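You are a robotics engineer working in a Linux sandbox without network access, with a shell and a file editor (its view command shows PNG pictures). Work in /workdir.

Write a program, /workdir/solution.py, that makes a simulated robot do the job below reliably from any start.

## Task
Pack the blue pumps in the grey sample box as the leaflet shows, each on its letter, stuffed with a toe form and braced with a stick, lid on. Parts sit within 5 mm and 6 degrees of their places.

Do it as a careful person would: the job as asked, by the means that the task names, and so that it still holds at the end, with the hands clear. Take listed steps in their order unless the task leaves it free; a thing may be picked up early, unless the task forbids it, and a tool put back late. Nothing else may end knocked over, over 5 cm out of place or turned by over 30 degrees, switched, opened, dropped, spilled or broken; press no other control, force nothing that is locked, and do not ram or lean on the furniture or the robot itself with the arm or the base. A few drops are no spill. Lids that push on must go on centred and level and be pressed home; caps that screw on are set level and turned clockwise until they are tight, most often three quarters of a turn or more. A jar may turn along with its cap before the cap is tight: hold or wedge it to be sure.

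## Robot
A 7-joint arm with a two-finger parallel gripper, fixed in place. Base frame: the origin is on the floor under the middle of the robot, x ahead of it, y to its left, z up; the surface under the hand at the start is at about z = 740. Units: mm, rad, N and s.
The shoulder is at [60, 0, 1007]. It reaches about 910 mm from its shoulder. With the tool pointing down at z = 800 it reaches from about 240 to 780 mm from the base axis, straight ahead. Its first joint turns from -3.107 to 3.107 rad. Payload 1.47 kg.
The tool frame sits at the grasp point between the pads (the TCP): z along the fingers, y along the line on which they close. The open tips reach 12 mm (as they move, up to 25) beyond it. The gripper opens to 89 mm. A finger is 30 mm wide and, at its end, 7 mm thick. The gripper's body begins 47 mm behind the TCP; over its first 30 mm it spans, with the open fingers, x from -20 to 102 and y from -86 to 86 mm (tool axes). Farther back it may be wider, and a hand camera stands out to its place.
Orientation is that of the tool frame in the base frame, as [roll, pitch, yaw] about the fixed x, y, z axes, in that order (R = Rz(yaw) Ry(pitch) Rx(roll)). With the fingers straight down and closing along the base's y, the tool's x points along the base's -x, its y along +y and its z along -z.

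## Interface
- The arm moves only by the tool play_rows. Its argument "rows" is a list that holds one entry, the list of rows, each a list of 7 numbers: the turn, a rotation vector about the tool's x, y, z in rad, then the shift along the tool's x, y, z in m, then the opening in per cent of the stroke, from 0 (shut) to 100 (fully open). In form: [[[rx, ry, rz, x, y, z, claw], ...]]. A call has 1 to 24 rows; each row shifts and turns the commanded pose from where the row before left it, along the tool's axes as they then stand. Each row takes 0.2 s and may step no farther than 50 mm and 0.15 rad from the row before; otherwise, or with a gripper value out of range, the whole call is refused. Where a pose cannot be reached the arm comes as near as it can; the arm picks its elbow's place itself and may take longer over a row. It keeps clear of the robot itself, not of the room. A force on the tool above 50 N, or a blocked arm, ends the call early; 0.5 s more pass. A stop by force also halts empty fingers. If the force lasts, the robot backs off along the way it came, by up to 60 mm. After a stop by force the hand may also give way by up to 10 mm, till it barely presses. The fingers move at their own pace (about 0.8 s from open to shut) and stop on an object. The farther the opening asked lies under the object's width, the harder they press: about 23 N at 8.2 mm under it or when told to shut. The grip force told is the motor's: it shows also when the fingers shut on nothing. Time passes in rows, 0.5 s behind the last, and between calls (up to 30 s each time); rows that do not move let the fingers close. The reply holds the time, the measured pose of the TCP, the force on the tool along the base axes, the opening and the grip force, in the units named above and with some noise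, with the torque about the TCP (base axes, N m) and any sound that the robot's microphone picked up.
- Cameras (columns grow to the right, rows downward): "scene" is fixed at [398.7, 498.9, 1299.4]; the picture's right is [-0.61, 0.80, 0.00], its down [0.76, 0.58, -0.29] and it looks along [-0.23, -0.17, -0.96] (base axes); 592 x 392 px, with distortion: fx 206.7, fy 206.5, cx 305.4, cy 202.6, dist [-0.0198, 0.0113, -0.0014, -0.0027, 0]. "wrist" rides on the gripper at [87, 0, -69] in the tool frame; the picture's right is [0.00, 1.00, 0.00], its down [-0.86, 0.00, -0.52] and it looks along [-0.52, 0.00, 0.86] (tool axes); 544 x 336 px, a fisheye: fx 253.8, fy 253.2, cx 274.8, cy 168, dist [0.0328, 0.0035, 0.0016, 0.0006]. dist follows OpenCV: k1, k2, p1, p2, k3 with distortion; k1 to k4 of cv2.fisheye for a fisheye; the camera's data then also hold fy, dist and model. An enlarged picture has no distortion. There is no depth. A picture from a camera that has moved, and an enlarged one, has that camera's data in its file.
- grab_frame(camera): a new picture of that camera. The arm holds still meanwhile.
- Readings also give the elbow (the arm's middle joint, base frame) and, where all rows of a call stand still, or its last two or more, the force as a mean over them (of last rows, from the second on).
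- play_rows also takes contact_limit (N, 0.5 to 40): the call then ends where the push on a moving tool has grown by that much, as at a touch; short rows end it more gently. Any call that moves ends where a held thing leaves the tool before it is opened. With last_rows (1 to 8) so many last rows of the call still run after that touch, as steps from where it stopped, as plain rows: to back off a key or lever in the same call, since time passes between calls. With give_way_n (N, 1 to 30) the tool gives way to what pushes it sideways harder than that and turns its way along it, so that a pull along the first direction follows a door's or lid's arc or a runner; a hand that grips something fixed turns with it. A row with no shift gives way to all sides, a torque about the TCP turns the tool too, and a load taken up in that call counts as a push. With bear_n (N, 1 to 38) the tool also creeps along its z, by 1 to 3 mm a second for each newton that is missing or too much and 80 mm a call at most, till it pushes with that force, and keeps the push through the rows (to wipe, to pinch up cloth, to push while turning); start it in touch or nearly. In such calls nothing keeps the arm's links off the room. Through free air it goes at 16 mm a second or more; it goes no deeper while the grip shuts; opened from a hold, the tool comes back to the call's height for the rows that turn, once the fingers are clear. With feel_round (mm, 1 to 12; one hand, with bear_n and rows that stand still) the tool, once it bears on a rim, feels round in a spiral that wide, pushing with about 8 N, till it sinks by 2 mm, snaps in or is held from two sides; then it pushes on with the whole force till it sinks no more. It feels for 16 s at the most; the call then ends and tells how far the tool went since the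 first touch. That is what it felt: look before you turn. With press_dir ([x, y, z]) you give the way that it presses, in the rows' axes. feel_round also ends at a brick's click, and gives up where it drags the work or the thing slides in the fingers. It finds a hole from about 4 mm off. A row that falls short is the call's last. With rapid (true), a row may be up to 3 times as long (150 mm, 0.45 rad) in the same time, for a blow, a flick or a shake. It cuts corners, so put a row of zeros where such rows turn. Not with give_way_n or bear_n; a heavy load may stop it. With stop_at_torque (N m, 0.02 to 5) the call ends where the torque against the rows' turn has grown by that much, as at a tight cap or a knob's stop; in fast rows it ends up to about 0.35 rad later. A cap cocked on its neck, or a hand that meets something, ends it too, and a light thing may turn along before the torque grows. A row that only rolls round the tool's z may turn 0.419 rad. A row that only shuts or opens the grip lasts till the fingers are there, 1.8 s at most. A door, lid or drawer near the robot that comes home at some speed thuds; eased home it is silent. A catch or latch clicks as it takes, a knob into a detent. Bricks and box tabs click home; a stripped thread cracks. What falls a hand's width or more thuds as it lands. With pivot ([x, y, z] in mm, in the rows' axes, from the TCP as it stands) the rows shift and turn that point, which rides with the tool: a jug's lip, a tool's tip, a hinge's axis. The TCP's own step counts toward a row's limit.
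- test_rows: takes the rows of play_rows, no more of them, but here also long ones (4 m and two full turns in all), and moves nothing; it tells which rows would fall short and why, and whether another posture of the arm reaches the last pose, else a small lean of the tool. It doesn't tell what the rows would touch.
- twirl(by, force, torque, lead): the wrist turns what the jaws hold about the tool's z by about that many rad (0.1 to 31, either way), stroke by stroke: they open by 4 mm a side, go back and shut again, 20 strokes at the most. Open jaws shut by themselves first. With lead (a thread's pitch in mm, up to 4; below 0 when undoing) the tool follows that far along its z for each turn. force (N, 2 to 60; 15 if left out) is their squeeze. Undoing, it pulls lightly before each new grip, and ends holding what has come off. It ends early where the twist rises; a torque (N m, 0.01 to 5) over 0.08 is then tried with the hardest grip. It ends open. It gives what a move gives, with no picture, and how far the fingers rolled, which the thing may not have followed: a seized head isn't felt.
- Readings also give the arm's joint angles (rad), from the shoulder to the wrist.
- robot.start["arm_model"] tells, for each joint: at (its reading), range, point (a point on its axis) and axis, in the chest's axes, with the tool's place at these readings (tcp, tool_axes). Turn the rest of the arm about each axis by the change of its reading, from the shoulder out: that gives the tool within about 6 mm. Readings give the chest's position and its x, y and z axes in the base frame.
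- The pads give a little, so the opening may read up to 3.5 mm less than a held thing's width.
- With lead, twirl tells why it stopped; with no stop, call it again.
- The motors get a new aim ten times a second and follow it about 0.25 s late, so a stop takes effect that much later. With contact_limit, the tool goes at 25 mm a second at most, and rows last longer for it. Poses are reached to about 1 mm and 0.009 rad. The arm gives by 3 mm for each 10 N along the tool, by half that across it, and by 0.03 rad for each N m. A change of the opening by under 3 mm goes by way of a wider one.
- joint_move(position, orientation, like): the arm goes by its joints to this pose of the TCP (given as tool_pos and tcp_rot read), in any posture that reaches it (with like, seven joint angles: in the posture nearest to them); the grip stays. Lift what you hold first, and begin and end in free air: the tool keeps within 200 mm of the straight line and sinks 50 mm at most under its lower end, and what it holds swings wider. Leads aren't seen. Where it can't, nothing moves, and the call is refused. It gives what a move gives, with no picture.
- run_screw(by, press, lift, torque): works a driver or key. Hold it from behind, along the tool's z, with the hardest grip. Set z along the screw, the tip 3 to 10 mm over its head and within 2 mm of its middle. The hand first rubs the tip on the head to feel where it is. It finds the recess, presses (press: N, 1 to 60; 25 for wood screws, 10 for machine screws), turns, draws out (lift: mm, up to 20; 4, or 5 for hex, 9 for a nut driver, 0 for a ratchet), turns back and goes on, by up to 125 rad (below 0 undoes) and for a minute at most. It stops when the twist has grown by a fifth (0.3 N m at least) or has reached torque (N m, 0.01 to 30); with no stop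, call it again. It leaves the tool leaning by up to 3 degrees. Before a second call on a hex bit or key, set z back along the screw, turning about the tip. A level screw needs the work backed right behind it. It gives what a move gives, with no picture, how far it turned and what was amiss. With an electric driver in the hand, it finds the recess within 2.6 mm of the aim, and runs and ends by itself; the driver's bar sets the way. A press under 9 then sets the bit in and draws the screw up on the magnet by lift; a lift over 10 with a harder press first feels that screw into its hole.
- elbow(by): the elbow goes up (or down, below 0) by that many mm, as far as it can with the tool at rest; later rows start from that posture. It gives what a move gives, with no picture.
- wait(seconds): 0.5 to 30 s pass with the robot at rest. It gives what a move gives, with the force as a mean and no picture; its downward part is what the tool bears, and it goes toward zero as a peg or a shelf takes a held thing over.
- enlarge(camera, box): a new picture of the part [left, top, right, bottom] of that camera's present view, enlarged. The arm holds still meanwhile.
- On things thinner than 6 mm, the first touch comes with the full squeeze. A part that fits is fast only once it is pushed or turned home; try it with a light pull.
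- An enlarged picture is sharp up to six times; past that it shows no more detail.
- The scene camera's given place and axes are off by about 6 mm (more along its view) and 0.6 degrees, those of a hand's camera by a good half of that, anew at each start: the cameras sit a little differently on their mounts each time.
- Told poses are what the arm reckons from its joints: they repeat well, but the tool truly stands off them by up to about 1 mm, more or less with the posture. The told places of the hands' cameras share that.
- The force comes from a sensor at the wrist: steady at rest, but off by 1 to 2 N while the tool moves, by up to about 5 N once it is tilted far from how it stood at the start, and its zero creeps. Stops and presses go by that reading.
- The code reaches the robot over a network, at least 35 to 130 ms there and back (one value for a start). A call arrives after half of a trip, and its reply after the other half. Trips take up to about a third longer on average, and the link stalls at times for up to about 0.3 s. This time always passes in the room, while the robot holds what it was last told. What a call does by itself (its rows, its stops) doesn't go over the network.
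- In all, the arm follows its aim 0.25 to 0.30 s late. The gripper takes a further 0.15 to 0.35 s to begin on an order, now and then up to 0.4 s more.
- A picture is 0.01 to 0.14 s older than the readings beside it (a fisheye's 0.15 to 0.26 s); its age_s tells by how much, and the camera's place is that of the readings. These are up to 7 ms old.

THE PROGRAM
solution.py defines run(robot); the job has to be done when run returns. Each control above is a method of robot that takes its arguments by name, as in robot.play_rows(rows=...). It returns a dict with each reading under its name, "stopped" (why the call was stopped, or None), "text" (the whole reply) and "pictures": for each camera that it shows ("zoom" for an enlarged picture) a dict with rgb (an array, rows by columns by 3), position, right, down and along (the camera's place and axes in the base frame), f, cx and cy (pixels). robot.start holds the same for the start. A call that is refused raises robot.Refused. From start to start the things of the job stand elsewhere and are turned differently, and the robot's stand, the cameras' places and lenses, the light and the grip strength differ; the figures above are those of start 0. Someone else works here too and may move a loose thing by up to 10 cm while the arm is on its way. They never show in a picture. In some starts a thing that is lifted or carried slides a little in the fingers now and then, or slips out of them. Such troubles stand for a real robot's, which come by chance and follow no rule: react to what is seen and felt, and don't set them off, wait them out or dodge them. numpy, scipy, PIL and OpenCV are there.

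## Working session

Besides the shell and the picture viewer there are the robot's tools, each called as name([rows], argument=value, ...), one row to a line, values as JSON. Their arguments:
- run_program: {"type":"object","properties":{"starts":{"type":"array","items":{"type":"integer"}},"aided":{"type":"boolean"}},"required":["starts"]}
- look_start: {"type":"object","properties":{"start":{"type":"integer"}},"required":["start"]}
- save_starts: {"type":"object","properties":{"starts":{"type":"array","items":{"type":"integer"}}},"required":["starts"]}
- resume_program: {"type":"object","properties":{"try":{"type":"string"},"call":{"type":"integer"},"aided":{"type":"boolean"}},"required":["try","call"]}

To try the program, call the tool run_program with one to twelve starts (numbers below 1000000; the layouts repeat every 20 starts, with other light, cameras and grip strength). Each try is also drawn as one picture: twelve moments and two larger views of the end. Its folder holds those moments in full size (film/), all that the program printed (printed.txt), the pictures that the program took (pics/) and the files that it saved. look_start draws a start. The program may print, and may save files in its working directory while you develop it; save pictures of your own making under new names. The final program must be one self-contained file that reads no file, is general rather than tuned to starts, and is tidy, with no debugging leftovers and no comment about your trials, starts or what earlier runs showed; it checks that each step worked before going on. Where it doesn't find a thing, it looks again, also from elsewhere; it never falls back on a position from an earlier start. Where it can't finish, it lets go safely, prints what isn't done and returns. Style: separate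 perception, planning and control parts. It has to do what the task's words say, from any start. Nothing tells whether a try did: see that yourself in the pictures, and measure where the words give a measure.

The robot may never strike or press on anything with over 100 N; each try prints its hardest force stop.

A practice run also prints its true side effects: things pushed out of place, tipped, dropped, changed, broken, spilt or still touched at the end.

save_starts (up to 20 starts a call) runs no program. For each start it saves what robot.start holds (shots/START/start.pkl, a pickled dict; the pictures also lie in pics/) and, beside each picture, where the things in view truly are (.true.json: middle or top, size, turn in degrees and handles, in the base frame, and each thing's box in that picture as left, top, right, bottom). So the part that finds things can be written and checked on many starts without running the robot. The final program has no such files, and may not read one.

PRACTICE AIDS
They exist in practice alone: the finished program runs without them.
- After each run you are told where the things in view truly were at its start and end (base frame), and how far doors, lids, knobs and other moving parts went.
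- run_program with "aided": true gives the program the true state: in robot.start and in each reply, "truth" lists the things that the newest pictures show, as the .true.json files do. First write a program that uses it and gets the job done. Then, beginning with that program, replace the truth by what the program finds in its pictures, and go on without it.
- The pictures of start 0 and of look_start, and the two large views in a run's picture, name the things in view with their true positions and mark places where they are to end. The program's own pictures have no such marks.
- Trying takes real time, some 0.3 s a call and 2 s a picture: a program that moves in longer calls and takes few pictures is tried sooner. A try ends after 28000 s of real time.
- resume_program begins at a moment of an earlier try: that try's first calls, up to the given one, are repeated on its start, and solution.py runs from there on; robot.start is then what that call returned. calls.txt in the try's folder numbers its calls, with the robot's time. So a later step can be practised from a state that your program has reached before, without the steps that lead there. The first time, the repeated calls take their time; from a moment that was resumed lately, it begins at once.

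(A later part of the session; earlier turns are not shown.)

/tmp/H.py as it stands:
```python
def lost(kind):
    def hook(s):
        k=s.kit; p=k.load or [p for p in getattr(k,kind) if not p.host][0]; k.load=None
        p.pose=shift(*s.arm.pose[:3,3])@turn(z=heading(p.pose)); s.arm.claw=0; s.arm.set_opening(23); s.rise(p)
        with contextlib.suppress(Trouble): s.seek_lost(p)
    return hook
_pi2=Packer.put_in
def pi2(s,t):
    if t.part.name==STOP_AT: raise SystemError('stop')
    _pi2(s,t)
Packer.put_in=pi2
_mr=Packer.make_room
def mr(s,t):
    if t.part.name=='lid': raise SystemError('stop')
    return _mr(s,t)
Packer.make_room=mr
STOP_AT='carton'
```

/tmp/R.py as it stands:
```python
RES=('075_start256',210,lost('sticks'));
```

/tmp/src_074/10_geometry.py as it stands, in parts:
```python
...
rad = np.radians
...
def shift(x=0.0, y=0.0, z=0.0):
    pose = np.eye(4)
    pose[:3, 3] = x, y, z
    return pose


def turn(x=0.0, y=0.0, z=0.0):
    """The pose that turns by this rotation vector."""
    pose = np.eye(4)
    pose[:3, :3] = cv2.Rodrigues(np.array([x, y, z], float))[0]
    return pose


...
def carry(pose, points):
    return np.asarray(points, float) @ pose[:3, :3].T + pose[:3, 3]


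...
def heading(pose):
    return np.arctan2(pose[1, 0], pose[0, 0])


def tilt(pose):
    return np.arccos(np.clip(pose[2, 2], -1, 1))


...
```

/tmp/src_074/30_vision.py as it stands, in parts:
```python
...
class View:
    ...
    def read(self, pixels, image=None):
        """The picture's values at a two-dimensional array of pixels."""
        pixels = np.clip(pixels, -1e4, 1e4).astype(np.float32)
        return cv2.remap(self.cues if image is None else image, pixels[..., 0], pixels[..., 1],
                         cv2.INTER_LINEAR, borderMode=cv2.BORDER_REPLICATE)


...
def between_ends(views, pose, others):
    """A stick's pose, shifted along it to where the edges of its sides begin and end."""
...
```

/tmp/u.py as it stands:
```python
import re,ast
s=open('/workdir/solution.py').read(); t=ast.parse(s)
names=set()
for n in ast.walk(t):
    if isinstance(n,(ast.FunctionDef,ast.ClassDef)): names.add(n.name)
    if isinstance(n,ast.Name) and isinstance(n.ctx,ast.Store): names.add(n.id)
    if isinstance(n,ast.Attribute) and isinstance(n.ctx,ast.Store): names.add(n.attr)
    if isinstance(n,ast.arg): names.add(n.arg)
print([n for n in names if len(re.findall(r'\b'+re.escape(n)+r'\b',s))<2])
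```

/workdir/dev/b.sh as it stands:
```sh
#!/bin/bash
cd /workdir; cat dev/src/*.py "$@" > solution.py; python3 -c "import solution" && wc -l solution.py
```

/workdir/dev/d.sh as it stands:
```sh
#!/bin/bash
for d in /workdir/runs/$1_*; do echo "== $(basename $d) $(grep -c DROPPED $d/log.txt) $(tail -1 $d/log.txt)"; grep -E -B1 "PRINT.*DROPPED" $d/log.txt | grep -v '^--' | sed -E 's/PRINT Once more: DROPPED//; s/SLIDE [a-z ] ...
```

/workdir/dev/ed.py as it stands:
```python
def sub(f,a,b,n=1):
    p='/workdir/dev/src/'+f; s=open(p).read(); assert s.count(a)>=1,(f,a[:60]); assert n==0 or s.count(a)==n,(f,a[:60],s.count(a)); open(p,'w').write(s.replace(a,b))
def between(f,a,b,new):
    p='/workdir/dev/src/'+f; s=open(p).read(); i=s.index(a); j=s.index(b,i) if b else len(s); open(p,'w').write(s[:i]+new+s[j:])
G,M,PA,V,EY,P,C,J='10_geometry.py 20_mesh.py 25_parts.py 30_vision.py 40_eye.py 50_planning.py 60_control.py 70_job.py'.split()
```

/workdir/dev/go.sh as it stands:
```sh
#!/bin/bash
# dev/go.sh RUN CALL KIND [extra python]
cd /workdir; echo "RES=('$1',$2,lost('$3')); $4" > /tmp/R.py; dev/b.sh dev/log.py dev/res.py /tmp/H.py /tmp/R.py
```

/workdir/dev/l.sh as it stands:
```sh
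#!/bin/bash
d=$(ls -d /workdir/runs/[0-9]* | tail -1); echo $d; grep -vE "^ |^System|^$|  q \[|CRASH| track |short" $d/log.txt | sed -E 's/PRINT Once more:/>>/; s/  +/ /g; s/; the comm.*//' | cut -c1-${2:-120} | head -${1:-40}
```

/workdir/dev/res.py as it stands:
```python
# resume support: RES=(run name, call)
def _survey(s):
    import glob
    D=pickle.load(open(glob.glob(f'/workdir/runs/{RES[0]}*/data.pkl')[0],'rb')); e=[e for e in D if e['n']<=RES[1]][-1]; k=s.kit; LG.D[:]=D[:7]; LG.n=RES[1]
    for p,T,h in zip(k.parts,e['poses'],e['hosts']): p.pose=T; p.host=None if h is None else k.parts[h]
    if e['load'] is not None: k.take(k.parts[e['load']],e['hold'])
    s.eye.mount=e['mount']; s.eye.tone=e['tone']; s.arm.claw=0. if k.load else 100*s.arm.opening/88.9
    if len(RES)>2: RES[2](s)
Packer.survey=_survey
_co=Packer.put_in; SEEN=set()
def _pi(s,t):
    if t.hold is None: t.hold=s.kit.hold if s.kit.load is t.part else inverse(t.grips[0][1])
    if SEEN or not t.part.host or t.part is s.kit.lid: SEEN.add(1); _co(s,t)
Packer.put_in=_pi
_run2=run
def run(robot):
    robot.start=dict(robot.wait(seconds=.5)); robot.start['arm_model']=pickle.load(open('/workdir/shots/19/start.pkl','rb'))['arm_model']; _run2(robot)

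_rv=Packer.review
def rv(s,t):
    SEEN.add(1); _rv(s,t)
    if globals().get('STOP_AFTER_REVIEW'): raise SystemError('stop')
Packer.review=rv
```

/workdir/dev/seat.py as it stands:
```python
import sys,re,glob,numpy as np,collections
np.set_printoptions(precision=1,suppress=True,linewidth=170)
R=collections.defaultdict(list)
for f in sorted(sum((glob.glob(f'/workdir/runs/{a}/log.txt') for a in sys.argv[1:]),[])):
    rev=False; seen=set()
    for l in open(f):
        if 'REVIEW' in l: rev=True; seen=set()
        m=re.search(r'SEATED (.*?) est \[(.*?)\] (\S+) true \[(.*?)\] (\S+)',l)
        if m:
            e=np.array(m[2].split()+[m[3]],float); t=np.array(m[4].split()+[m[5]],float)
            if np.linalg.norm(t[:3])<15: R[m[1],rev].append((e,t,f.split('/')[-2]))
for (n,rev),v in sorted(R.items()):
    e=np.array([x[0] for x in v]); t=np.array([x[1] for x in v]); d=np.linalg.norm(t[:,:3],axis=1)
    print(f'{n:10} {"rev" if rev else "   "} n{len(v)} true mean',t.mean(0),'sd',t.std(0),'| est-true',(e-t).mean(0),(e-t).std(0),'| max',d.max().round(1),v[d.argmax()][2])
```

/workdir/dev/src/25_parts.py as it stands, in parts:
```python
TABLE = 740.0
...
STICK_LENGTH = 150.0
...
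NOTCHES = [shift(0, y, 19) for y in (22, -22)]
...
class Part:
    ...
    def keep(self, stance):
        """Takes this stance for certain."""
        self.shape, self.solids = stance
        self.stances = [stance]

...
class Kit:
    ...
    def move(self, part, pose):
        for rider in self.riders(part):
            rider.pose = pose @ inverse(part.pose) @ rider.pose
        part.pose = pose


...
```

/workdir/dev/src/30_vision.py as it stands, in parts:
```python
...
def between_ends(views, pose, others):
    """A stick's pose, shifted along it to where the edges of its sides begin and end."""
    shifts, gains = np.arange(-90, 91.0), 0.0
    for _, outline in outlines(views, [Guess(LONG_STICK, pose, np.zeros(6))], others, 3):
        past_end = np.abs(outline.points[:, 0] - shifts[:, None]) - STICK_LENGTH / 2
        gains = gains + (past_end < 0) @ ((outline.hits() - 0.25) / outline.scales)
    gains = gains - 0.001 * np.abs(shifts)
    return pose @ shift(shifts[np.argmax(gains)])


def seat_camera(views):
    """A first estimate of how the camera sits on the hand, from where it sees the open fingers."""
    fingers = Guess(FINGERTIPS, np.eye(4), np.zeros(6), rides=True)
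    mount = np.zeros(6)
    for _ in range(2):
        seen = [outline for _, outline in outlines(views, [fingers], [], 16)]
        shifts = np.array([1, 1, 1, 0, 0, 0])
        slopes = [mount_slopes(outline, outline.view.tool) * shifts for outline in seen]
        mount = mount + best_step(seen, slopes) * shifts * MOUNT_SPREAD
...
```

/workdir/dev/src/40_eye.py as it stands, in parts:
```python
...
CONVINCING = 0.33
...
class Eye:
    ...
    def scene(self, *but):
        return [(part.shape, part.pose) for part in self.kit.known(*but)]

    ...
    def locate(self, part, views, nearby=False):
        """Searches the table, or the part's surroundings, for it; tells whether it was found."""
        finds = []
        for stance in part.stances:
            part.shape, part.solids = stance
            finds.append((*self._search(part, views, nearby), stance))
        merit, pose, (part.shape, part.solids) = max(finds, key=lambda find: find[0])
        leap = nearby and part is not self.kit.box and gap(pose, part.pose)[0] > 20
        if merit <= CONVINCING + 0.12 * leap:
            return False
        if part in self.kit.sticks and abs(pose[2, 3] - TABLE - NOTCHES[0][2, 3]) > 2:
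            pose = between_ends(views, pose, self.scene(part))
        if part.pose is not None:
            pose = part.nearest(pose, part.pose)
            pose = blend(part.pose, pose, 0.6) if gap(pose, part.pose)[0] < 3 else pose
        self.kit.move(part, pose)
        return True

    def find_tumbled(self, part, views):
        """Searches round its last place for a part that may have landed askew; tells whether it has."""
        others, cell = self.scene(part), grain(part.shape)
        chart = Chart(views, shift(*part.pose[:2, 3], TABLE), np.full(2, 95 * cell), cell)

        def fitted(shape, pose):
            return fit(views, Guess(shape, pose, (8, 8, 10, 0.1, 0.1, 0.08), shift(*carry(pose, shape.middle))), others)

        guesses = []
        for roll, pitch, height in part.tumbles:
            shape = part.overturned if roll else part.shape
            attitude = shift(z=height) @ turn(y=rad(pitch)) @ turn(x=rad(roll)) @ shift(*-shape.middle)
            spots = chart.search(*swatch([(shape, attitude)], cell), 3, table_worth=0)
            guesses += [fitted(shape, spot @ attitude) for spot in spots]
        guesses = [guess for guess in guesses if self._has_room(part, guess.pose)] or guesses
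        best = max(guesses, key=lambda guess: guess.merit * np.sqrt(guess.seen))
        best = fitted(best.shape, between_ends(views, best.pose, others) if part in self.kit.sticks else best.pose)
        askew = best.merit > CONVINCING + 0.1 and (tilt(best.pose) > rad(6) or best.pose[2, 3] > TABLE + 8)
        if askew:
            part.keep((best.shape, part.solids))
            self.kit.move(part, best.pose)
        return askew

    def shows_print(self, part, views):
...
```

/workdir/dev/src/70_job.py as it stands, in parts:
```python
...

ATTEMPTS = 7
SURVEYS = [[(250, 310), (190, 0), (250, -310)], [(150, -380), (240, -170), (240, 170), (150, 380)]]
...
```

```bash
cd /workdir; python3 - <<'E'
exec(open('dev/ed.py').read())
sub(V,'''    return pose @ shift(shifts[np.argmax(gains)])

''','''    return pose @ shift(shifts[np.argmax(gains)])


def bedded(pose):
    """A stick's pose without its roll, and with those ends on the table that seem to be near it."""
    heights = carry(pose, [(-STICK_LENGTH / 2, 0, 0), (STICK_LENGTH / 2, 0, 0)])[:, 2]
    heights[heights < TABLE + 6] = TABLE + 3.5
    slope = np.arcsin(np.clip((heights[0] - heights[1]) / STICK_LENGTH, -1, 1))
    return shift(*pose[:2, 3], heights.mean()) @ turn(z=heading(pose)) @ turn(y=slope)

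''')
sub(EY,'''        if part in self.kit.sticks and abs(pose[2, 3] - TABLE - NOTCHES[0][2, 3]) > 2:
            pose = between_ends(views, pose, self.scene(part))
''','''        if part in self.kit.sticks and (part.fallen or abs(pose[2, 3] - TABLE - NOTCHES[0][2, 3]) > 2):
            pose = bedded(between_ends(views, pose, self.scene(part)))
''')
sub(EY,'''        best = fitted(best.shape, between_ends(views, best.pose, others) if part in self.kit.sticks else best.pose)
        askew = best.merit > CONVINCING + 0.1 and (tilt(best.pose) > rad(6) or best.pose[2, 3] > TABLE + 8)
        if askew:
            part.keep((best.shape, part.solids))
            self.kit.move(part, best.pose)
        return askew
''','''        stick = part in self.kit.sticks
        best = fitted(best.shape, between_ends(views, best.pose, others) if stick else best.pose)
        pose = bedded(best.pose) if stick else best.pose
        found = best.merit > CONVINCING + 0.1 and (tilt(pose) > rad(6) or pose[2, 3] > TABLE + 8)
        if found:
            part.keep((best.shape, part.solids))
            self.kit.move(part, pose)
        return found
''')
sub(J,'ATTEMPTS = 7','ATTEMPTS = 10')
E
dev/go.sh 075_start256 210 sticks
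```

```text
2627 solution.py
```

resume_program(try="075_start256", call=210, aided=true)

```text
start 256: the program ran to its end; ended at 606 s after 88 calls; force stops 0; side effects: none; picture: runs/079_start256/film.png
truly, at the start (base frame, mm): sample box middle [505.0, 15.0, 787.0], turned -90.0 degrees; sample box lid middle [486.0, 314.0, 756.0], turned -6.0 degrees; box divider middle [361.0, 6.0, 775.0], turned -89.0 degrees; left blue pump middle [468.0, -314.0, 781.0], turned -180.0 degrees; pulp toe form middle [575.0, -245.0, 755.0], turned -170.0 degrees; shoe stick middle [666.0, -283.0, 759.0], turned 161.0 degrees; right blue pump middle [379.0, -314.0, 781.0], turned -180.0 degrees; pulp toe form middle [562.0, -329.0, 755.0], turned -180.0 degrees; shoe stick middle [706.0, -297.0, 759.0], turned 161.0 degrees; drying sachet middle [550.0, -403.0, 748.0], turned -69.0 degrees; heel tip carton middle [744.0, 319.0, 752.0], turned 160.0 degrees; leaflet middle [722.0, 0.0, 963.0], turned -90.0 degrees
truly, at the end (base frame, mm): sample box middle [505.0, 15.0, 787.0], turned -90.0 degrees; sample box lid middle [486.0, 314.0, 756.0], turned -6.0 degrees; box divider middle [506.0, 38.0, 777.0], turned -89.0 degrees; left blue pump middle [546.0, 39.0, 783.0], turned -179.0 degrees; pulp toe form middle [548.0, -16.0, 763.0], turned -179.0 degrees; shoe stick middle [546.0, 71.0, 780.0], turned -179.0 degrees; right blue pump middle [454.0, 38.0, 783.0], turned 1.0 degrees; pulp toe form middle [453.0, 93.0, 763.0], turned 1.0 degrees; shoe stick middle [456.0, 4.0, 780.0], turned 3.0 degrees; drying sachet middle [550.0, -403.0, 748.0], turned -69.0 degrees; leaflet middle [722.0, 0.0, 963.0], turned -90.0 degrees;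 stick rest middle [686.0, -289.0, 750.0], turned -109.0 degrees
```

```bash
cd /workdir; dev/l.sh 45
```

```text
/workdir/runs/079_start256
[430|220] #9 find_ stick OK m0.84 n212 c0.88 (0.4,-0.4,-0.9,0.7|t8/11) 
[430|220] FETCH stick
[437|224] #10 locat stick OK m0.82 n76 c0.94 (2.6,0.7,-3.5,0.4|t8/11) 
[441|226] #11 still stick FAIL m0.83 n101 c0.88 (2.6,0.7,-3.5,0.4|t8/11) fit(-2.0,1.8,-5.6,-0.0|t9/11)
[441|226] >> the stick is not under the hand.
[446|227] FETCH stick
[446|227] DRAG stick
[462|231] #12 locat stick OK m0.81 n77 c0.90 (-0.5,-0.3,-0.7,0.7|t0/11) 
[466|233] #13 still stick OK m0.70 n94 c0.84 (-0.5,-0.3,-0.7,0.7|t0/11) fit(-4.5,-0.1,-0.8,1.2|t1/11)
[490|248] #16 find_ stick OK m0.85 n194 c0.95 (0.8,-0.2,0.4,-0.3|t0/9) 
[498|252] #17 locat stick OK m0.62 n100 c0.87 (-2.4,-0.5,0.5,-0.2|t0/9) 
[498|252] >> the stick is not where it was.
[498|252] FETCH stick
[501|255] #18 locat stick OK m0.60 n99 c0.88 (-2.3,0.3,0.5,-0.3|t0/9) 
[506|257] #19 still stick OK m0.74 n119 c0.80 (-2.3,0.3,0.5,-0.3|t0/9) fit(-0.7,0.5,-1.7,-0.2|t1/9)
[510|259] shut 6.9 27.6
[516|261] DELIVER stick
[528|265] #20 locat box OK m0.55 n207 c0.53 (0.1,0.1,0.0,0.3|t0/0) 
[528|265] #20 refit stick OK m0.82 n60 c0.59 (-2.4,0.6,-0.9,-0.5|t13/9) dh [ 0.3 -0.4 0.8] [0.4 1. 0.1]
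[537|268] #21 refit stick OK m0.76 n63 c0.52 (-1.9,0.1,0.1,-0.6|t13/9) dh [-0.1 0.3 -0.2] [-0.2 -0.5 -0. ]
[540|269] STOP row 12: the force on the tool changed by as muc F [ 0.8 -0.8 0.5] w 6.9
[547|273] SEATED stick est [2.3 0.5 0. ] -0.0 true [ 2.6 -0.1 0.2] 0.0
[547|273] FETCH stick
[556|277] #23 locat stick OK m0.82 n103 c0.92 (-0.4,-0.2,0.0,0.2|t0/9) 
[560|279] #24 still stick OK m0.84 n124 c0.81 (-0.4,-0.2,0.0,0.2|t0/9) fit(1.1,-0.2,0.0,0.0|t0/9)
[564|281] shut 6.9 28.0
[572|283] DELIVER stick
[587|289] #25 locat box OK m0.66 n243 c0.66 (0.0,0.4,0.0,0.2|t0/0) 
[587|289] #25 refit stick OK m0.75 n70 c0.63 (-0.7,-0.1,-0.6,-0.6|t13/9) dh [ 0.3 0.4 -0.4] [-0.4 0.1 0. ]
[596|292] #26 refit stick OK m0.76 n68 c0.61 (-1.0,-0.3,-0.3,-0.1|t13/9) dh [-0.2 -0.2 0.2] [ 0.1 -0.1 0. ]
[599|293] STOP row 12: the force on the tool changed by as muc F [0.9 0.1 0.5] w 6.9
[606|297] SEATED stick est [-0.6 0.1 -0.1] 0.7 true [ 0.6 -0.7 -0.1] 2.0
[606|297] END cpu 22
```

```bash
cd /workdir; cat /tmp/D.py; echo "DROP={'divider':.45,'stick':.4,'carton':.4,'sachet':.4}" > /tmp/D.py; dev/b.sh dev/log.py /tmp/D.py dev/drop.py; rm -rf /tmp/src_079; cp -r dev/src /tmp/src_079
```

```text
DROP={'divider':.4,'left pump':.4,'right pump':.5,'toe form':.6,'stick':.6,'carton':.5,'sachet':.5}
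2618 solution.py
```

run_program(starts=[257,258,260,261,262,263,264,265,266,267], aided=true)

```text
start 257: the program ran to its end; ended at 1076 s after 512 calls; force stops 0; side effects: none; picture: runs/080_start257/film.png
truly, at the start (base frame, mm): sample box middle [373.0, 374.0, 787.0], turned -41.0 degrees; sample box lid middle [105.0, 599.0, 756.0], turned 47.0 degrees; box divider middle [275.0, 239.0, 775.0], turned -45.0 degrees; left blue pump middle [569.0, 106.0, 781.0], turned -135.0 degrees; pulp toe form middle [559.0, 252.0, 755.0], turned -148.0 degrees; shoe stick middle [684.0, 254.0, 759.0], turned -133.0 degrees; right blue pump middle [473.0, 50.0, 781.0], turned -134.0 degrees; pulp toe form middle [634.0, 197.0, 755.0], turned -118.0 degrees; shoe stick middle [713.0, 284.0, 759.0], turned -133.0 degrees; drying sachet middle [703.0, 125.0, 748.0], turned -53.0 degrees; heel tip carton middle [280.0, 738.0, 752.0], turned -107.0 degrees
truly, at the end (base frame, mm): sample box middle [372.0, 375.0, 787.0], turned -41.0 degrees; sample box lid middle [371.0, 374.0, 820.0], turned -41.0 degrees; leaflet middle [510.0, 510.0, 963.0], turned -45.0 degrees; stick rest middle [690.0, 255.0, 750.0], turned -51.0 degrees
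truly, parts that move: pink shoebox right inner wall turns from 90 (shut) to 0 (open) degrees: 0 at the start, 0 to 0 on the way, 0 at the end; pink shoebox right wall top turns from 90 (shut) to 0 (open) degrees: 0 at the start, 0 to 0 on the way, 0 at the end; pink shoebox right outer wall turns from 90 (shut) to 0 (open) degrees: -0 at the start, -0 to -0 on the way, -0 at the end

start 258: the program ran to its end; ended at 800 s after 386 calls; force stops 0; side effects: none; picture: runs/080_start258/film.png
truly, at the start (base frame, mm): sample box middle [363.0, 376.0, 787.0], turned -43.0 degrees; sample box lid middle [117.0, 581.0, 756.0], turned 48.0 degrees; box divider middle [235.0, 272.0, 775.0], turned -39.0 degrees; left blue pump middle [553.0, 109.0, 781.0], turned -135.0 degrees; pulp toe form middle [547.0, 248.0, 755.0], turned -132.0 degrees; shoe stick middle [681.0, 215.0, 759.0], turned -127.0 degrees; right blue pump middle [468.0, 38.0, 781.0], turned -137.0 degrees; pulp toe form middle [601.0, 188.0, 755.0], turned -134.0 degrees; shoe stick middle [706.0, 249.0, 759.0], turned -127.0 degrees; drying sachet middle [691.0, 94.0, 748.0], turned -61.0 degrees; heel tip carton middle [329.0, 699.0, 752.0], turned -109.0 degrees; leaflet middle [510.0, 510.0, 963.0], turned -45.0 degrees
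truly, at the end (base frame, mm): sample box middle [361.0, 379.0, 787.0], turned -44.0 degrees; sample box lid middle [361.0, 381.0, 820.0], turned -43.0 degrees; leaflet middle [510.0, 510.0, 963.0], turned -45.0 degrees; stick rest middle [691.0, 229.0, 750.0], turned -37.0 degrees
truly, parts that move: pink shoebox right inner wall turns from 90 (shut) to 0 (open) degrees: 0 at the start, 0 to 0 on the way, 0 at the end; pink shoebox right wall top turns from 90 (shut) to 0 (open) degrees: 0 at the start, 0 to 0 on the way, 0 at the end

start 260: the program ran to its end; ended at 832 s after 388 calls; force stops 0; side effects: none; picture: runs/080_start260/film.png
truly, at the start (base frame, mm): sample box middle [365.0, 390.0, 787.0], turned -45.0 degrees; sample box lid middle [126.0, 577.0, 756.0], turned 44.0 degrees; box divider middle [252.0, 272.0, 775.0], turned -44.0 degrees; left blue pump middle [553.0, 119.0, 781.0], turned -136.0 degrees; pulp toe form middle [548.0, 238.0, 755.0], turned -130.0 degrees; shoe stick middle [721.0, 229.0, 759.0], turned -96.0 degrees; right blue pump middle [487.0, 27.0, 781.0], turned -131.0 degrees; pulp toe form middle [630.0, 157.0, 755.0], turned -135.0 degrees; shoe stick middle [726.0, 271.0, 759.0], turned -96.0 degrees; drying sachet middle [700.0, 94.0, 748.0], turned -37.0 degrees; heel tip carton middle [300.0, 748.0, 752.0], turned -111.0 degrees; stick rest middle [724.0, 250.0, 750.0], turned -6.0 degrees; leaflet middle [510.0, 510.0, 963.0], turned -45.0 degrees; flannel middle [742.0, -97.0, 757.0], its own corners [[656.0, -161.0, 742.0], [757.0, -135.0, 742.0], [834.0, -45.0, 741.0], [714.0, -35.0, 741.0]], 23% lying open
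truly, at the end (base frame, mm): sample box lid middle [363.0, 392.0, 820.0], turned -45.0 degrees; leaflet middle [510.0, 510.0, 963.0], turned -45.0 degrees; stick rest middle [724.0, 249.0, 750.0], turned -6.0 degrees
truly, parts that move: pink shoebox right inner wall turns from 90 (shut) to 0 (open) degrees: 0 at the start, 0 to 0 on the way, 0 at the end; pink shoebox right wall top turns from 90 (shut) to 0 (open) degrees: 0 at the start, 0 to 0 on the way, 0 at the end; pink shoebox right outer wall turns from 90 (shut) to 0 (open) degrees: -0 at the start, -0 to -0 on the way, -0 at the end

start 261: the program ran to its end; ended at 839 s after 398 calls; force stops 0; side effects: none; picture: runs/080_start261/film.png
truly, at the start (base frame, mm): sample box middle [522.0, -7.0, 787.0], turned -90.0 degrees; sample box lid middle [501.0, 333.0, 756.0], turned 3.0 degrees; box divider middle [360.0, 45.0, 775.0], turned -93.0 degrees; left blue pump middle [468.0, -314.0, 781.0], turned -180.0 degrees; pulp toe form middle [559.0, -215.0, 755.0], turned -179.0 degrees; shoe stick middle [635.0, -359.0, 759.0], turned -166.0 degrees; right blue pump middle [364.0, -326.0, 781.0], turned 177.0 degrees; pulp toe form middle [556.0, -334.0, 755.0], turned -180.0 degrees; shoe stick middle [675.0, -349.0, 759.0], turned -166.0 degrees; drying sachet middle [547.0, -405.0, 748.0], turned -89.0 degrees; heel tip carton middle [736.0, 248.0, 752.0], turned -162.0 degrees; leaflet middle [722.0, 0.0, 963.0], turned -90.0 degrees
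truly, at the end (base frame, mm): sample box middle [522.0, -5.0, 787.0], turned -90.0 degrees; sample box lid middle [522.0, -4.0, 820.0], turned -90.0 degrees; leaflet middle [722.0, 0.0, 963.0], turned -90.0 degrees; stick rest middle [654.0, -354.0, 750.0], turned -76.0 degrees
truly, parts that move: pink shoebox right inner wall turns from 90 (shut) to 0 (open) degrees: 0 at the start, 0 to 0 on the way, 0 at the end; pink shoebox right wall top turns from 90 (shut) to 0 (open) degrees: 0 at the start, 0 to 0 on the way, 0 at the end; pink shoebox right outer wall turns from 90 (shut) to 0 (open) degrees: -0 at the start, -0 to -0 on the way, -0 at the end

start 262: the program ran to its end; ended at 1243 s after 606 calls; force stops 0; side effects: none; picture: runs/080_start262/film.png
truly, at the start (base frame, mm): sample box middle [520.0, 17.0, 787.0], turned -84.0 degrees; sample box lid middle [496.0, 322.0, 756.0], turned -7.0 degrees; box divider middle [355.0, 35.0, 775.0], turned -93.0 degrees; left blue pump middle [470.0, -320.0, 781.0], turned 178.0 degrees; pulp toe form middle [584.0, -228.0, 755.0], turned 168.0 degrees; shoe stick middle [674.0, -299.0, 759.0], turned 165.0 degrees; right blue pump middle [362.0, -311.0, 781.0], turned 179.0 degrees; pulp toe form middle [577.0, -315.0, 755.0], turned 167.0 degrees; shoe stick middle [714.0, -310.0, 759.0], turned 165.0 degrees; drying sachet middle [564.0, -408.0, 748.0], turned -76.0 degrees; leaflet middle [722.0, 0.0, 963.0], turned -90.0 degrees
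truly, at the end (base frame, mm): sample box middle [520.0, 17.0, 787.0], turned -84.0 degrees; sample box lid middle [521.0, 15.0, 820.0], turned -84.0 degrees; leaflet middle [722.0, 0.0, 963.0], turned -90.0 degrees; stick rest middle [683.0, -285.0, 750.0], turned -105.0 degrees
truly, parts that move: pink shoebox right inner wall turns from 90 (shut) to 0 (open) degrees: 0 at the start, 0 to 0 on the way, 0 at the end; pink shoebox right wall top turns from 90 (shut) to 0 (open) degrees: 0 at the start, 0 to 0 on the way, 0 at the end; pink shoebox right outer wall turns from 90 (shut) to 0 (open) degrees: -0 at the start, -0 to -0 on the way, -0 at the end

start 263: the program ran to its end; ended at 830 s after 404 calls; force stops 0; side effects: none; picture: runs/080_start263/film.png
truly, at the start (base frame, mm): sample box middle [524.0, 9.0, 787.0], turned -86.0 degrees; sample box lid middle [510.0, 289.0, 756.0], turned 1.0 degrees; box divider middle [355.0, 30.0, 775.0], turned -88.0 degrees; left blue pump middle [470.0, -307.0, 781.0], turned 179.0 degrees; pulp toe form middle [571.0, -218.0, 755.0], turned 167.0 degrees; shoe stick middle [662.0, -293.0, 759.0], turned 169.0 degrees; right blue pump middle [368.0, -325.0, 781.0], turned -179.0 degrees; pulp toe form middle [558.0, -347.0, 755.0], turned 169.0 degrees; shoe stick middle [703.0, -300.0, 759.0], turned 169.0 degrees; drying sachet middle [557.0, -421.0, 748.0], turned -83.0 degrees; heel tip carton middle [741.0, 251.0, 752.0], turned -163.0 degrees; leaflet middle [722.0, 0.0, 963.0], turned -90.0 degrees
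truly, at the end (base frame, mm): sample box middle [524.0, 9.0, 787.0], turned -86.0 degrees; sample box lid middle [524.0, 9.0, 820.0], turned -86.0 degrees; leaflet middle [722.0, 0.0, 963.0], turned -90.0 degrees; stick rest middle [682.0, -296.0, 750.0], turned -101.0 degrees
truly, parts that move: pink shoebox right inner wall turns from 90 (shut) to 0 (open) degrees: 0 at the start, 0 to 0 on the way, 0 at the end; pink shoebox right wall top turns from 90 (shut) to 0 (open) degrees: 0 at the start, 0 to 0 on the way, 0 at the end; pink shoebox right outer wall turns from 90 (shut) to 0 (open) degrees: -0 at the start, -0 to -0 on the way, -0 at the end

start 264: the program ran to its end; ended at 768 s after 365 calls; force stops 0; side effects: none; picture: runs/080_start264/film.png
truly, at the start (base frame, mm): sample box middle [336.0, 393.0, 787.0], turned -52.0 degrees; sample box lid middle [112.0, 579.0, 756.0], turned 45.0 degrees; box divider middle [239.0, 251.0, 775.0], turned -45.0 degrees; left blue pump middle [558.0, 108.0, 781.0], turned -135.0 degrees; pulp toe form middle [569.0, 226.0, 755.0], turned -140.0 degrees; shoe stick middle [661.0, 238.0, 759.0], turned -129.0 degrees; right blue pump middle [474.0, 46.0, 781.0], turned -142.0 degrees; pulp toe form middle [655.0, 142.0, 755.0], turned -139.0 degrees; shoe stick middle [687.0, 271.0, 759.0], turned -129.0 degrees; drying sachet middle [715.0, 108.0, 748.0], turned -54.0 degrees; heel tip carton middle [291.0, 752.0, 752.0], turned -145.0 degrees; leaflet middle [510.0, 511.0, 963.0], turned -45.0 degrees; stick rest middle [674.0, 254.0, 750.0], turned -39.0 degrees
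truly, at the end (base frame, mm): sample box middle [336.0, 392.0, 787.0], turned -37.0 degrees; sample box lid middle [335.0, 392.0, 820.0], turned -37.0 degrees; leaflet middle [510.0, 511.0, 963.0], turned -45.0 degrees; stick rest middle [674.0, 254.0, 750.0], turned -39.0 degrees
truly, parts that move: pink shoebox right inner wall turns from 90 (shut) to 0 (open) degrees: 0 at the start, 0 to 0 on the way, 0 at the end; pink shoebox right wall top turns from 90 (shut) to 0 (open) degrees: 0 at the start, 0 to 0 on the way, 0 at the end; pink shoebox right outer wall turns from 90 (shut) to 0 (open) degrees: -0 at the start, -0 to -0 on the way, -0 at the end

start 265: the program ran to its end; ended at 894 s after 437 calls; force stops 0; side effects: none; picture: runs/080_start265/film.png
truly, at the start (base frame, mm): sample box middle [336.0, 394.0, 787.0], turned -50.0 degrees; sample box lid middle [124.0, 598.0, 756.0], turned 42.0 degrees; box divider middle [262.0, 244.0, 775.0], turned -46.0 degrees; left blue pump middle [553.0, 109.0, 781.0], turned -135.0 degrees; pulp toe form middle [540.0, 254.0, 755.0], turned -145.0 degrees; shoe stick middle [669.0, 262.0, 759.0], turned -147.0 degrees; right blue pump middle [490.0, 46.0, 781.0], turned -135.0 degrees; pulp toe form middle [611.0, 194.0, 755.0], turned -114.0 degrees; shoe stick middle [705.0, 285.0, 759.0], turned -147.0 degrees; drying sachet middle [720.0, 126.0, 748.0], turned -39.0 degrees; heel tip carton middle [291.0, 744.0, 752.0], turned -118.0 degrees; leaflet middle [510.0, 510.0, 963.0], turned -45.0 degrees
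truly, at the end (base frame, mm): sample box middle [325.0, 386.0, 787.0], turned -41.0 degrees; sample box lid middle [325.0, 387.0, 820.0], turned -41.0 degrees; leaflet middle [510.0, 510.0, 963.0], turned -45.0 degrees; stick rest middle [687.0, 274.0, 750.0], turned -57.0 degrees
truly, parts that move: pink shoebox right inner wall turns from 90 (shut) to 0 (open) degrees: 0 at the start, 0 to 0 on the way, 0 at the end; pink shoebox right wall top turns from 90 (shut) to 0 (open) degrees: 0 at the start, 0 to 0 on the way, 0 at the end

start 266: the program ran to its end; ended at 846 s after 404 calls; force stops 0; side effects: none; picture: runs/080_start266/film.png
truly, at the start (base frame, mm): sample box middle [520.0, 37.0, 787.0], turned -82.0 degrees; sample box lid middle [501.0, 325.0, 756.0], turned -2.0 degrees; box divider middle [360.0, 0.0, 775.0], turned -90.0 degrees; left blue pump middle [473.0, -296.0, 781.0], turned 179.0 degrees; pulp toe form middle [576.0, -248.0, 755.0], turned 173.0 degrees; shoe stick middle [676.0, -305.0, 759.0], turned 163.0 degrees; right blue pump middle [367.0, -306.0, 781.0], turned -176.0 degrees; pulp toe form middle [576.0, -365.0, 755.0], turned 175.0 degrees; shoe stick middle [717.0, -317.0, 759.0], turned 163.0 degrees; drying sachet middle [566.0, -434.0, 748.0], turned -94.0 degrees; heel tip carton middle [716.0, 249.0, 752.0], turned -165.0 degrees; flannel middle [456.0, -593.0, 757.0], its own corners [[350.0, -578.0, 742.0], [440.0, -631.0, 742.0], [558.0, -621.0, 741.0], [480.0, -529.0, 741.0]], 23% lying open
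truly, at the end (base frame, mm): sample box middle [520.0, 40.0, 787.0], turned -82.0 degrees; sample box lid middle [520.0, 42.0, 820.0], turned -82.0 degrees; leaflet middle [722.0, 0.0, 963.0], turned -90.0 degrees; stick rest middle [696.0, -311.0, 750.0], turned -107.0 degrees
truly, parts that move: pink shoebox right inner wall turns from 90 (shut) to 0 (open) degrees: 0 at the start, 0 to 0 on the way, 0 at the end; pink shoebox right wall top turns from 90 (shut) to 0 (open) degrees: 0 at the start, 0 to 0 on the way, 0 at the end; pink shoebox right outer wall turns from 90 (shut) to 0 (open) degrees: -0 at the start, -0 to -0 on the way, -0 at the end

start 267: the program ran to its end; ended at 1042 s after 512 calls; force stops 0; side effects: none; picture: runs/080_start267/film.png
truly, at the start (base frame, mm): sample box middle [360.0, 387.0, 787.0], turned -43.0 degrees; sample box lid middle [144.0, 576.0, 756.0], turned 43.0 degrees; box divider middle [247.0, 271.0, 775.0], turned -35.0 degrees; left blue pump middle [553.0, 109.0, 781.0], turned -135.0 degrees; pulp toe form middle [562.0, 276.0, 755.0], turned -138.0 degrees; shoe stick middle [716.0, 206.0, 759.0], turned -109.0 degrees; right blue pump middle [488.0, 25.0, 781.0], turned -134.0 degrees; pulp toe form middle [603.0, 172.0, 755.0], turned -129.0 degrees; shoe stick middle [730.0, 246.0, 759.0], turned -109.0 degrees; drying sachet middle [694.0, 93.0, 748.0], turned -41.0 degrees; heel tip carton middle [327.0, 733.0, 752.0], turned -112.0 degrees; leaflet middle [510.0, 510.0, 963.0], turned -45.0 degrees
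truly, at the end (base frame, mm): sample box lid middle [358.0, 389.0, 820.0], turned -44.0 degrees; leaflet middle [510.0, 510.0, 963.0], turned -45.0 degrees
truly, parts that move: pink shoebox right inner wall turns from 90 (shut) to 0 (open) degrees: 0 at the start, 0 to 0 on the way, 0 at the end; pink shoebox right wall top turns from 90 (shut) to 0 (open) degrees: 0 at the start, 0 to 0 on the way, 0 at the end; pink shoebox right outer wall turns from 90 (shut) to 0 (open) degrees: -0 at the start, -0 to -0 on the way, -0 at the end
```

```bash
cd /workdir; dev/d.sh 080 9
```

```text
== 080_start257 2 [1076|512] END cpu 96
[369|175] [ 384. -327. 19.] tilt 45 [370|176] stick. 
[651|311] [346. 325. 12.] tilt 180 [652|312] carton. 
   x1 [73|32] the divider does not sit well in the fingers.
   x2 [101|45] the divider is not where it was.
   x1 [432|215] the stick is not where it was.
   x1 [502|244] the stick rest is not where it was.
== 080_start258 2 [800|386] END cpu 68
[368|172] [ 330. -246. 15.] tilt 69 [370|173] stick. 
[561|267] [378. 332. 12.] tilt 0 [563|268] carton. 
== 080_start260 1 [832|388] END cpu 67
[596|270] [ 262. -429. 8.] tilt 0 [599|271] sachet. 
   x1 [265|126] stopped in row 15: the held thing left the tool
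   x1 [637|292] stopped in row 6: the held thing left the tool
== 080_start261 3 [839|398] END cpu 71
[326|157] [ 336. -360. 19.] tilt 9 [328|158] stick. 
[556|258] [348. 377. 12.] tilt 0 [559|259] carton. 
[645|303] [ 249. -406. 8.] tilt 0 [647|304] sachet. 
   x1 [242|116] the toe form is not under the hand.
   x1 [253|123] the toe form is not where it was.
== 080_start262 3 [1243|606] END cpu 165
[62|29] [57. 34. 35.] tilt 0 [64|30] divider. 
[435|211] [ 371. -314. 19.] tilt 117 [437|212] stick. 
[754|356] [319. 293. 15.] tilt 90 [756|357] carton. 
   x1 [485|235] the stick is not where it was.
   x1 [544|262] the stick rest is not where it was.
   x2 [549|265] the stick is not where it was.
   x1 [730|345] the lid is not where it was.
   x1 [818|388] the carton is not under the hand.
   x1 [967|460] stopped in row 10: the held thing left the tool
   x1 [1014|488] stopped in row 9: the held thing left the tool
== 080_start263 2 [830|404] END cpu 72
[554|264] [376. 330. 12.] tilt 0 [556|265] carton. 
[641|309] [ 258. -423. 8.] tilt 0 [643|310] sachet. 
   x1 [160|77] stopped in row 17: the held thing left the tool
   x1 [265|134] the toe form does not go in.
== 080_start264 1 [768|365] END cpu 65
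[568|263] [197. -89. 70.] tilt 180 [570|264] sachet. 
   x1 [602|282] the sachet sits badly.
== 080_start265 1 [894|437] END cpu 79
[410|206] [ 400. -297. 19.] tilt 9 [412|207] stick. 
   x1 [158|77] stopped in row 10: the held thing left the tool
   x1 [297|150] stopped in row 14: the held thing left the tool
   x1 [321|164] stopped in row 12: the held thing left the tool
   x1 [431|221] the stick is not where it was.
   x1 [707|345] stopped in row 18: the held thing left the tool
== 080_start266 2 [846|404] END cpu 71
[566|263] [368. 330. 12.] tilt 0 [568|264] carton. 
[665|312] MOVED leaflet [ 25. 830. 90.] tilt 0 [668|313] sachet. 
   x2 [280|133] the toe form does not go in.
   x1 [698|331] the sachet sits badly.
== 080_start267 3 [1042|512] END cpu 97
[59|30] STOP row 8: the held thing left the tool; the comman F [ 0.1 0.1 -0.2] w 0.0 [60|31] divider. 
[614|292] [381. 359. 12.] tilt 180 [616|293] carton. 
[860|420] MOVED leaflet [-570. 604. 90.] tilt 0 [862|421] sachet. 
   x1 [325|166] stopped in row 8: the held thing left the tool
   x1 [512|248] the lid is not under the hand.
   x1 [520|252] the lid is not where it was.
```

```bash
cd /workdir; python3 dev/seat.py '080*' | grep rev | sed -E 's/\| est.*\|/|/'; grep -l "Not done" runs/080_*/printed.txt; grep -h "MOVED" runs/080_start26[67]/log.txt | cut -c1-150 | head
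```

```text
carton     rev n10 true mean [-0.7 -0.2  1.  -0.2] sd [0.4 1.  0.  0.4] | max 3.1 080_start264
divider    rev n10 true mean [-0.1  0.1  0.   0. ] sd [0.9 0.9 0.  0. ] | max 1.8 080_start257
left pump  rev n10 true mean [0.3 1.  0.5 0. ] sd [0.4 0.4 0.  0.4] | max 1.6 080_start257
right pump rev n10 true mean [-0.1  0.1  0.5  0.1] sd [1.3 0.9 0.  0.5] | max 2.9 080_start266
sachet     rev n12 true mean [-0.1  0.2  1.  -0.6] sd [0.6 1.4 0.  0.6] | max 3.2 080_start264
stick      rev n20 true mean [ 0.1  0.   0.2 -2.8] sd [ 1.1  0.8  0.7 12.4] | max 3.8 080_start266
toe form   rev n20 true mean [ 0.6  0.3 -0.5  0.5] sd [1.3 0.7 0.  0.7] | max 2.9 080_start260
[474|220]   MOVED sample box lid [-50.  14.   0.] tilt 0
[497|233]   MOVED sample box lid [-16.   4.   0.] tilt 0
[534|247]   MOVED heel tip carton [-47.  79.   0.] tilt 1
[641|301]   MOVED leaflet [ -25. -830.  -90.] tilt 0
[665|312]   MOVED leaflet [ 25. 830.  90.] tilt 0
[820|392]   MOVED sample box lid [ -1.   8. -15.] tilt 0
[512|247]   MOVED sample box lid [-58. -39.   0.] tilt 0
[537|260]   MOVED sample box lid [-25.   1.   0.] tilt 0
[574|274]   MOVED heel tip carton [-91.   0.   1.] tilt 0
[647|312]   MOVED heel tip carton [43. 12.  1.] tilt 177
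```

```bash
cd /workdir; dev/b.sh; awk 'length>120' solution.py; python3 /tmp/u.py; md5sum solution.py; cp solution.py /tmp/sol_081.py
```

```text
2466 solution.py
['__add__', 'run']
9f72173f513057f874640826a324ba8e  solution.py
```

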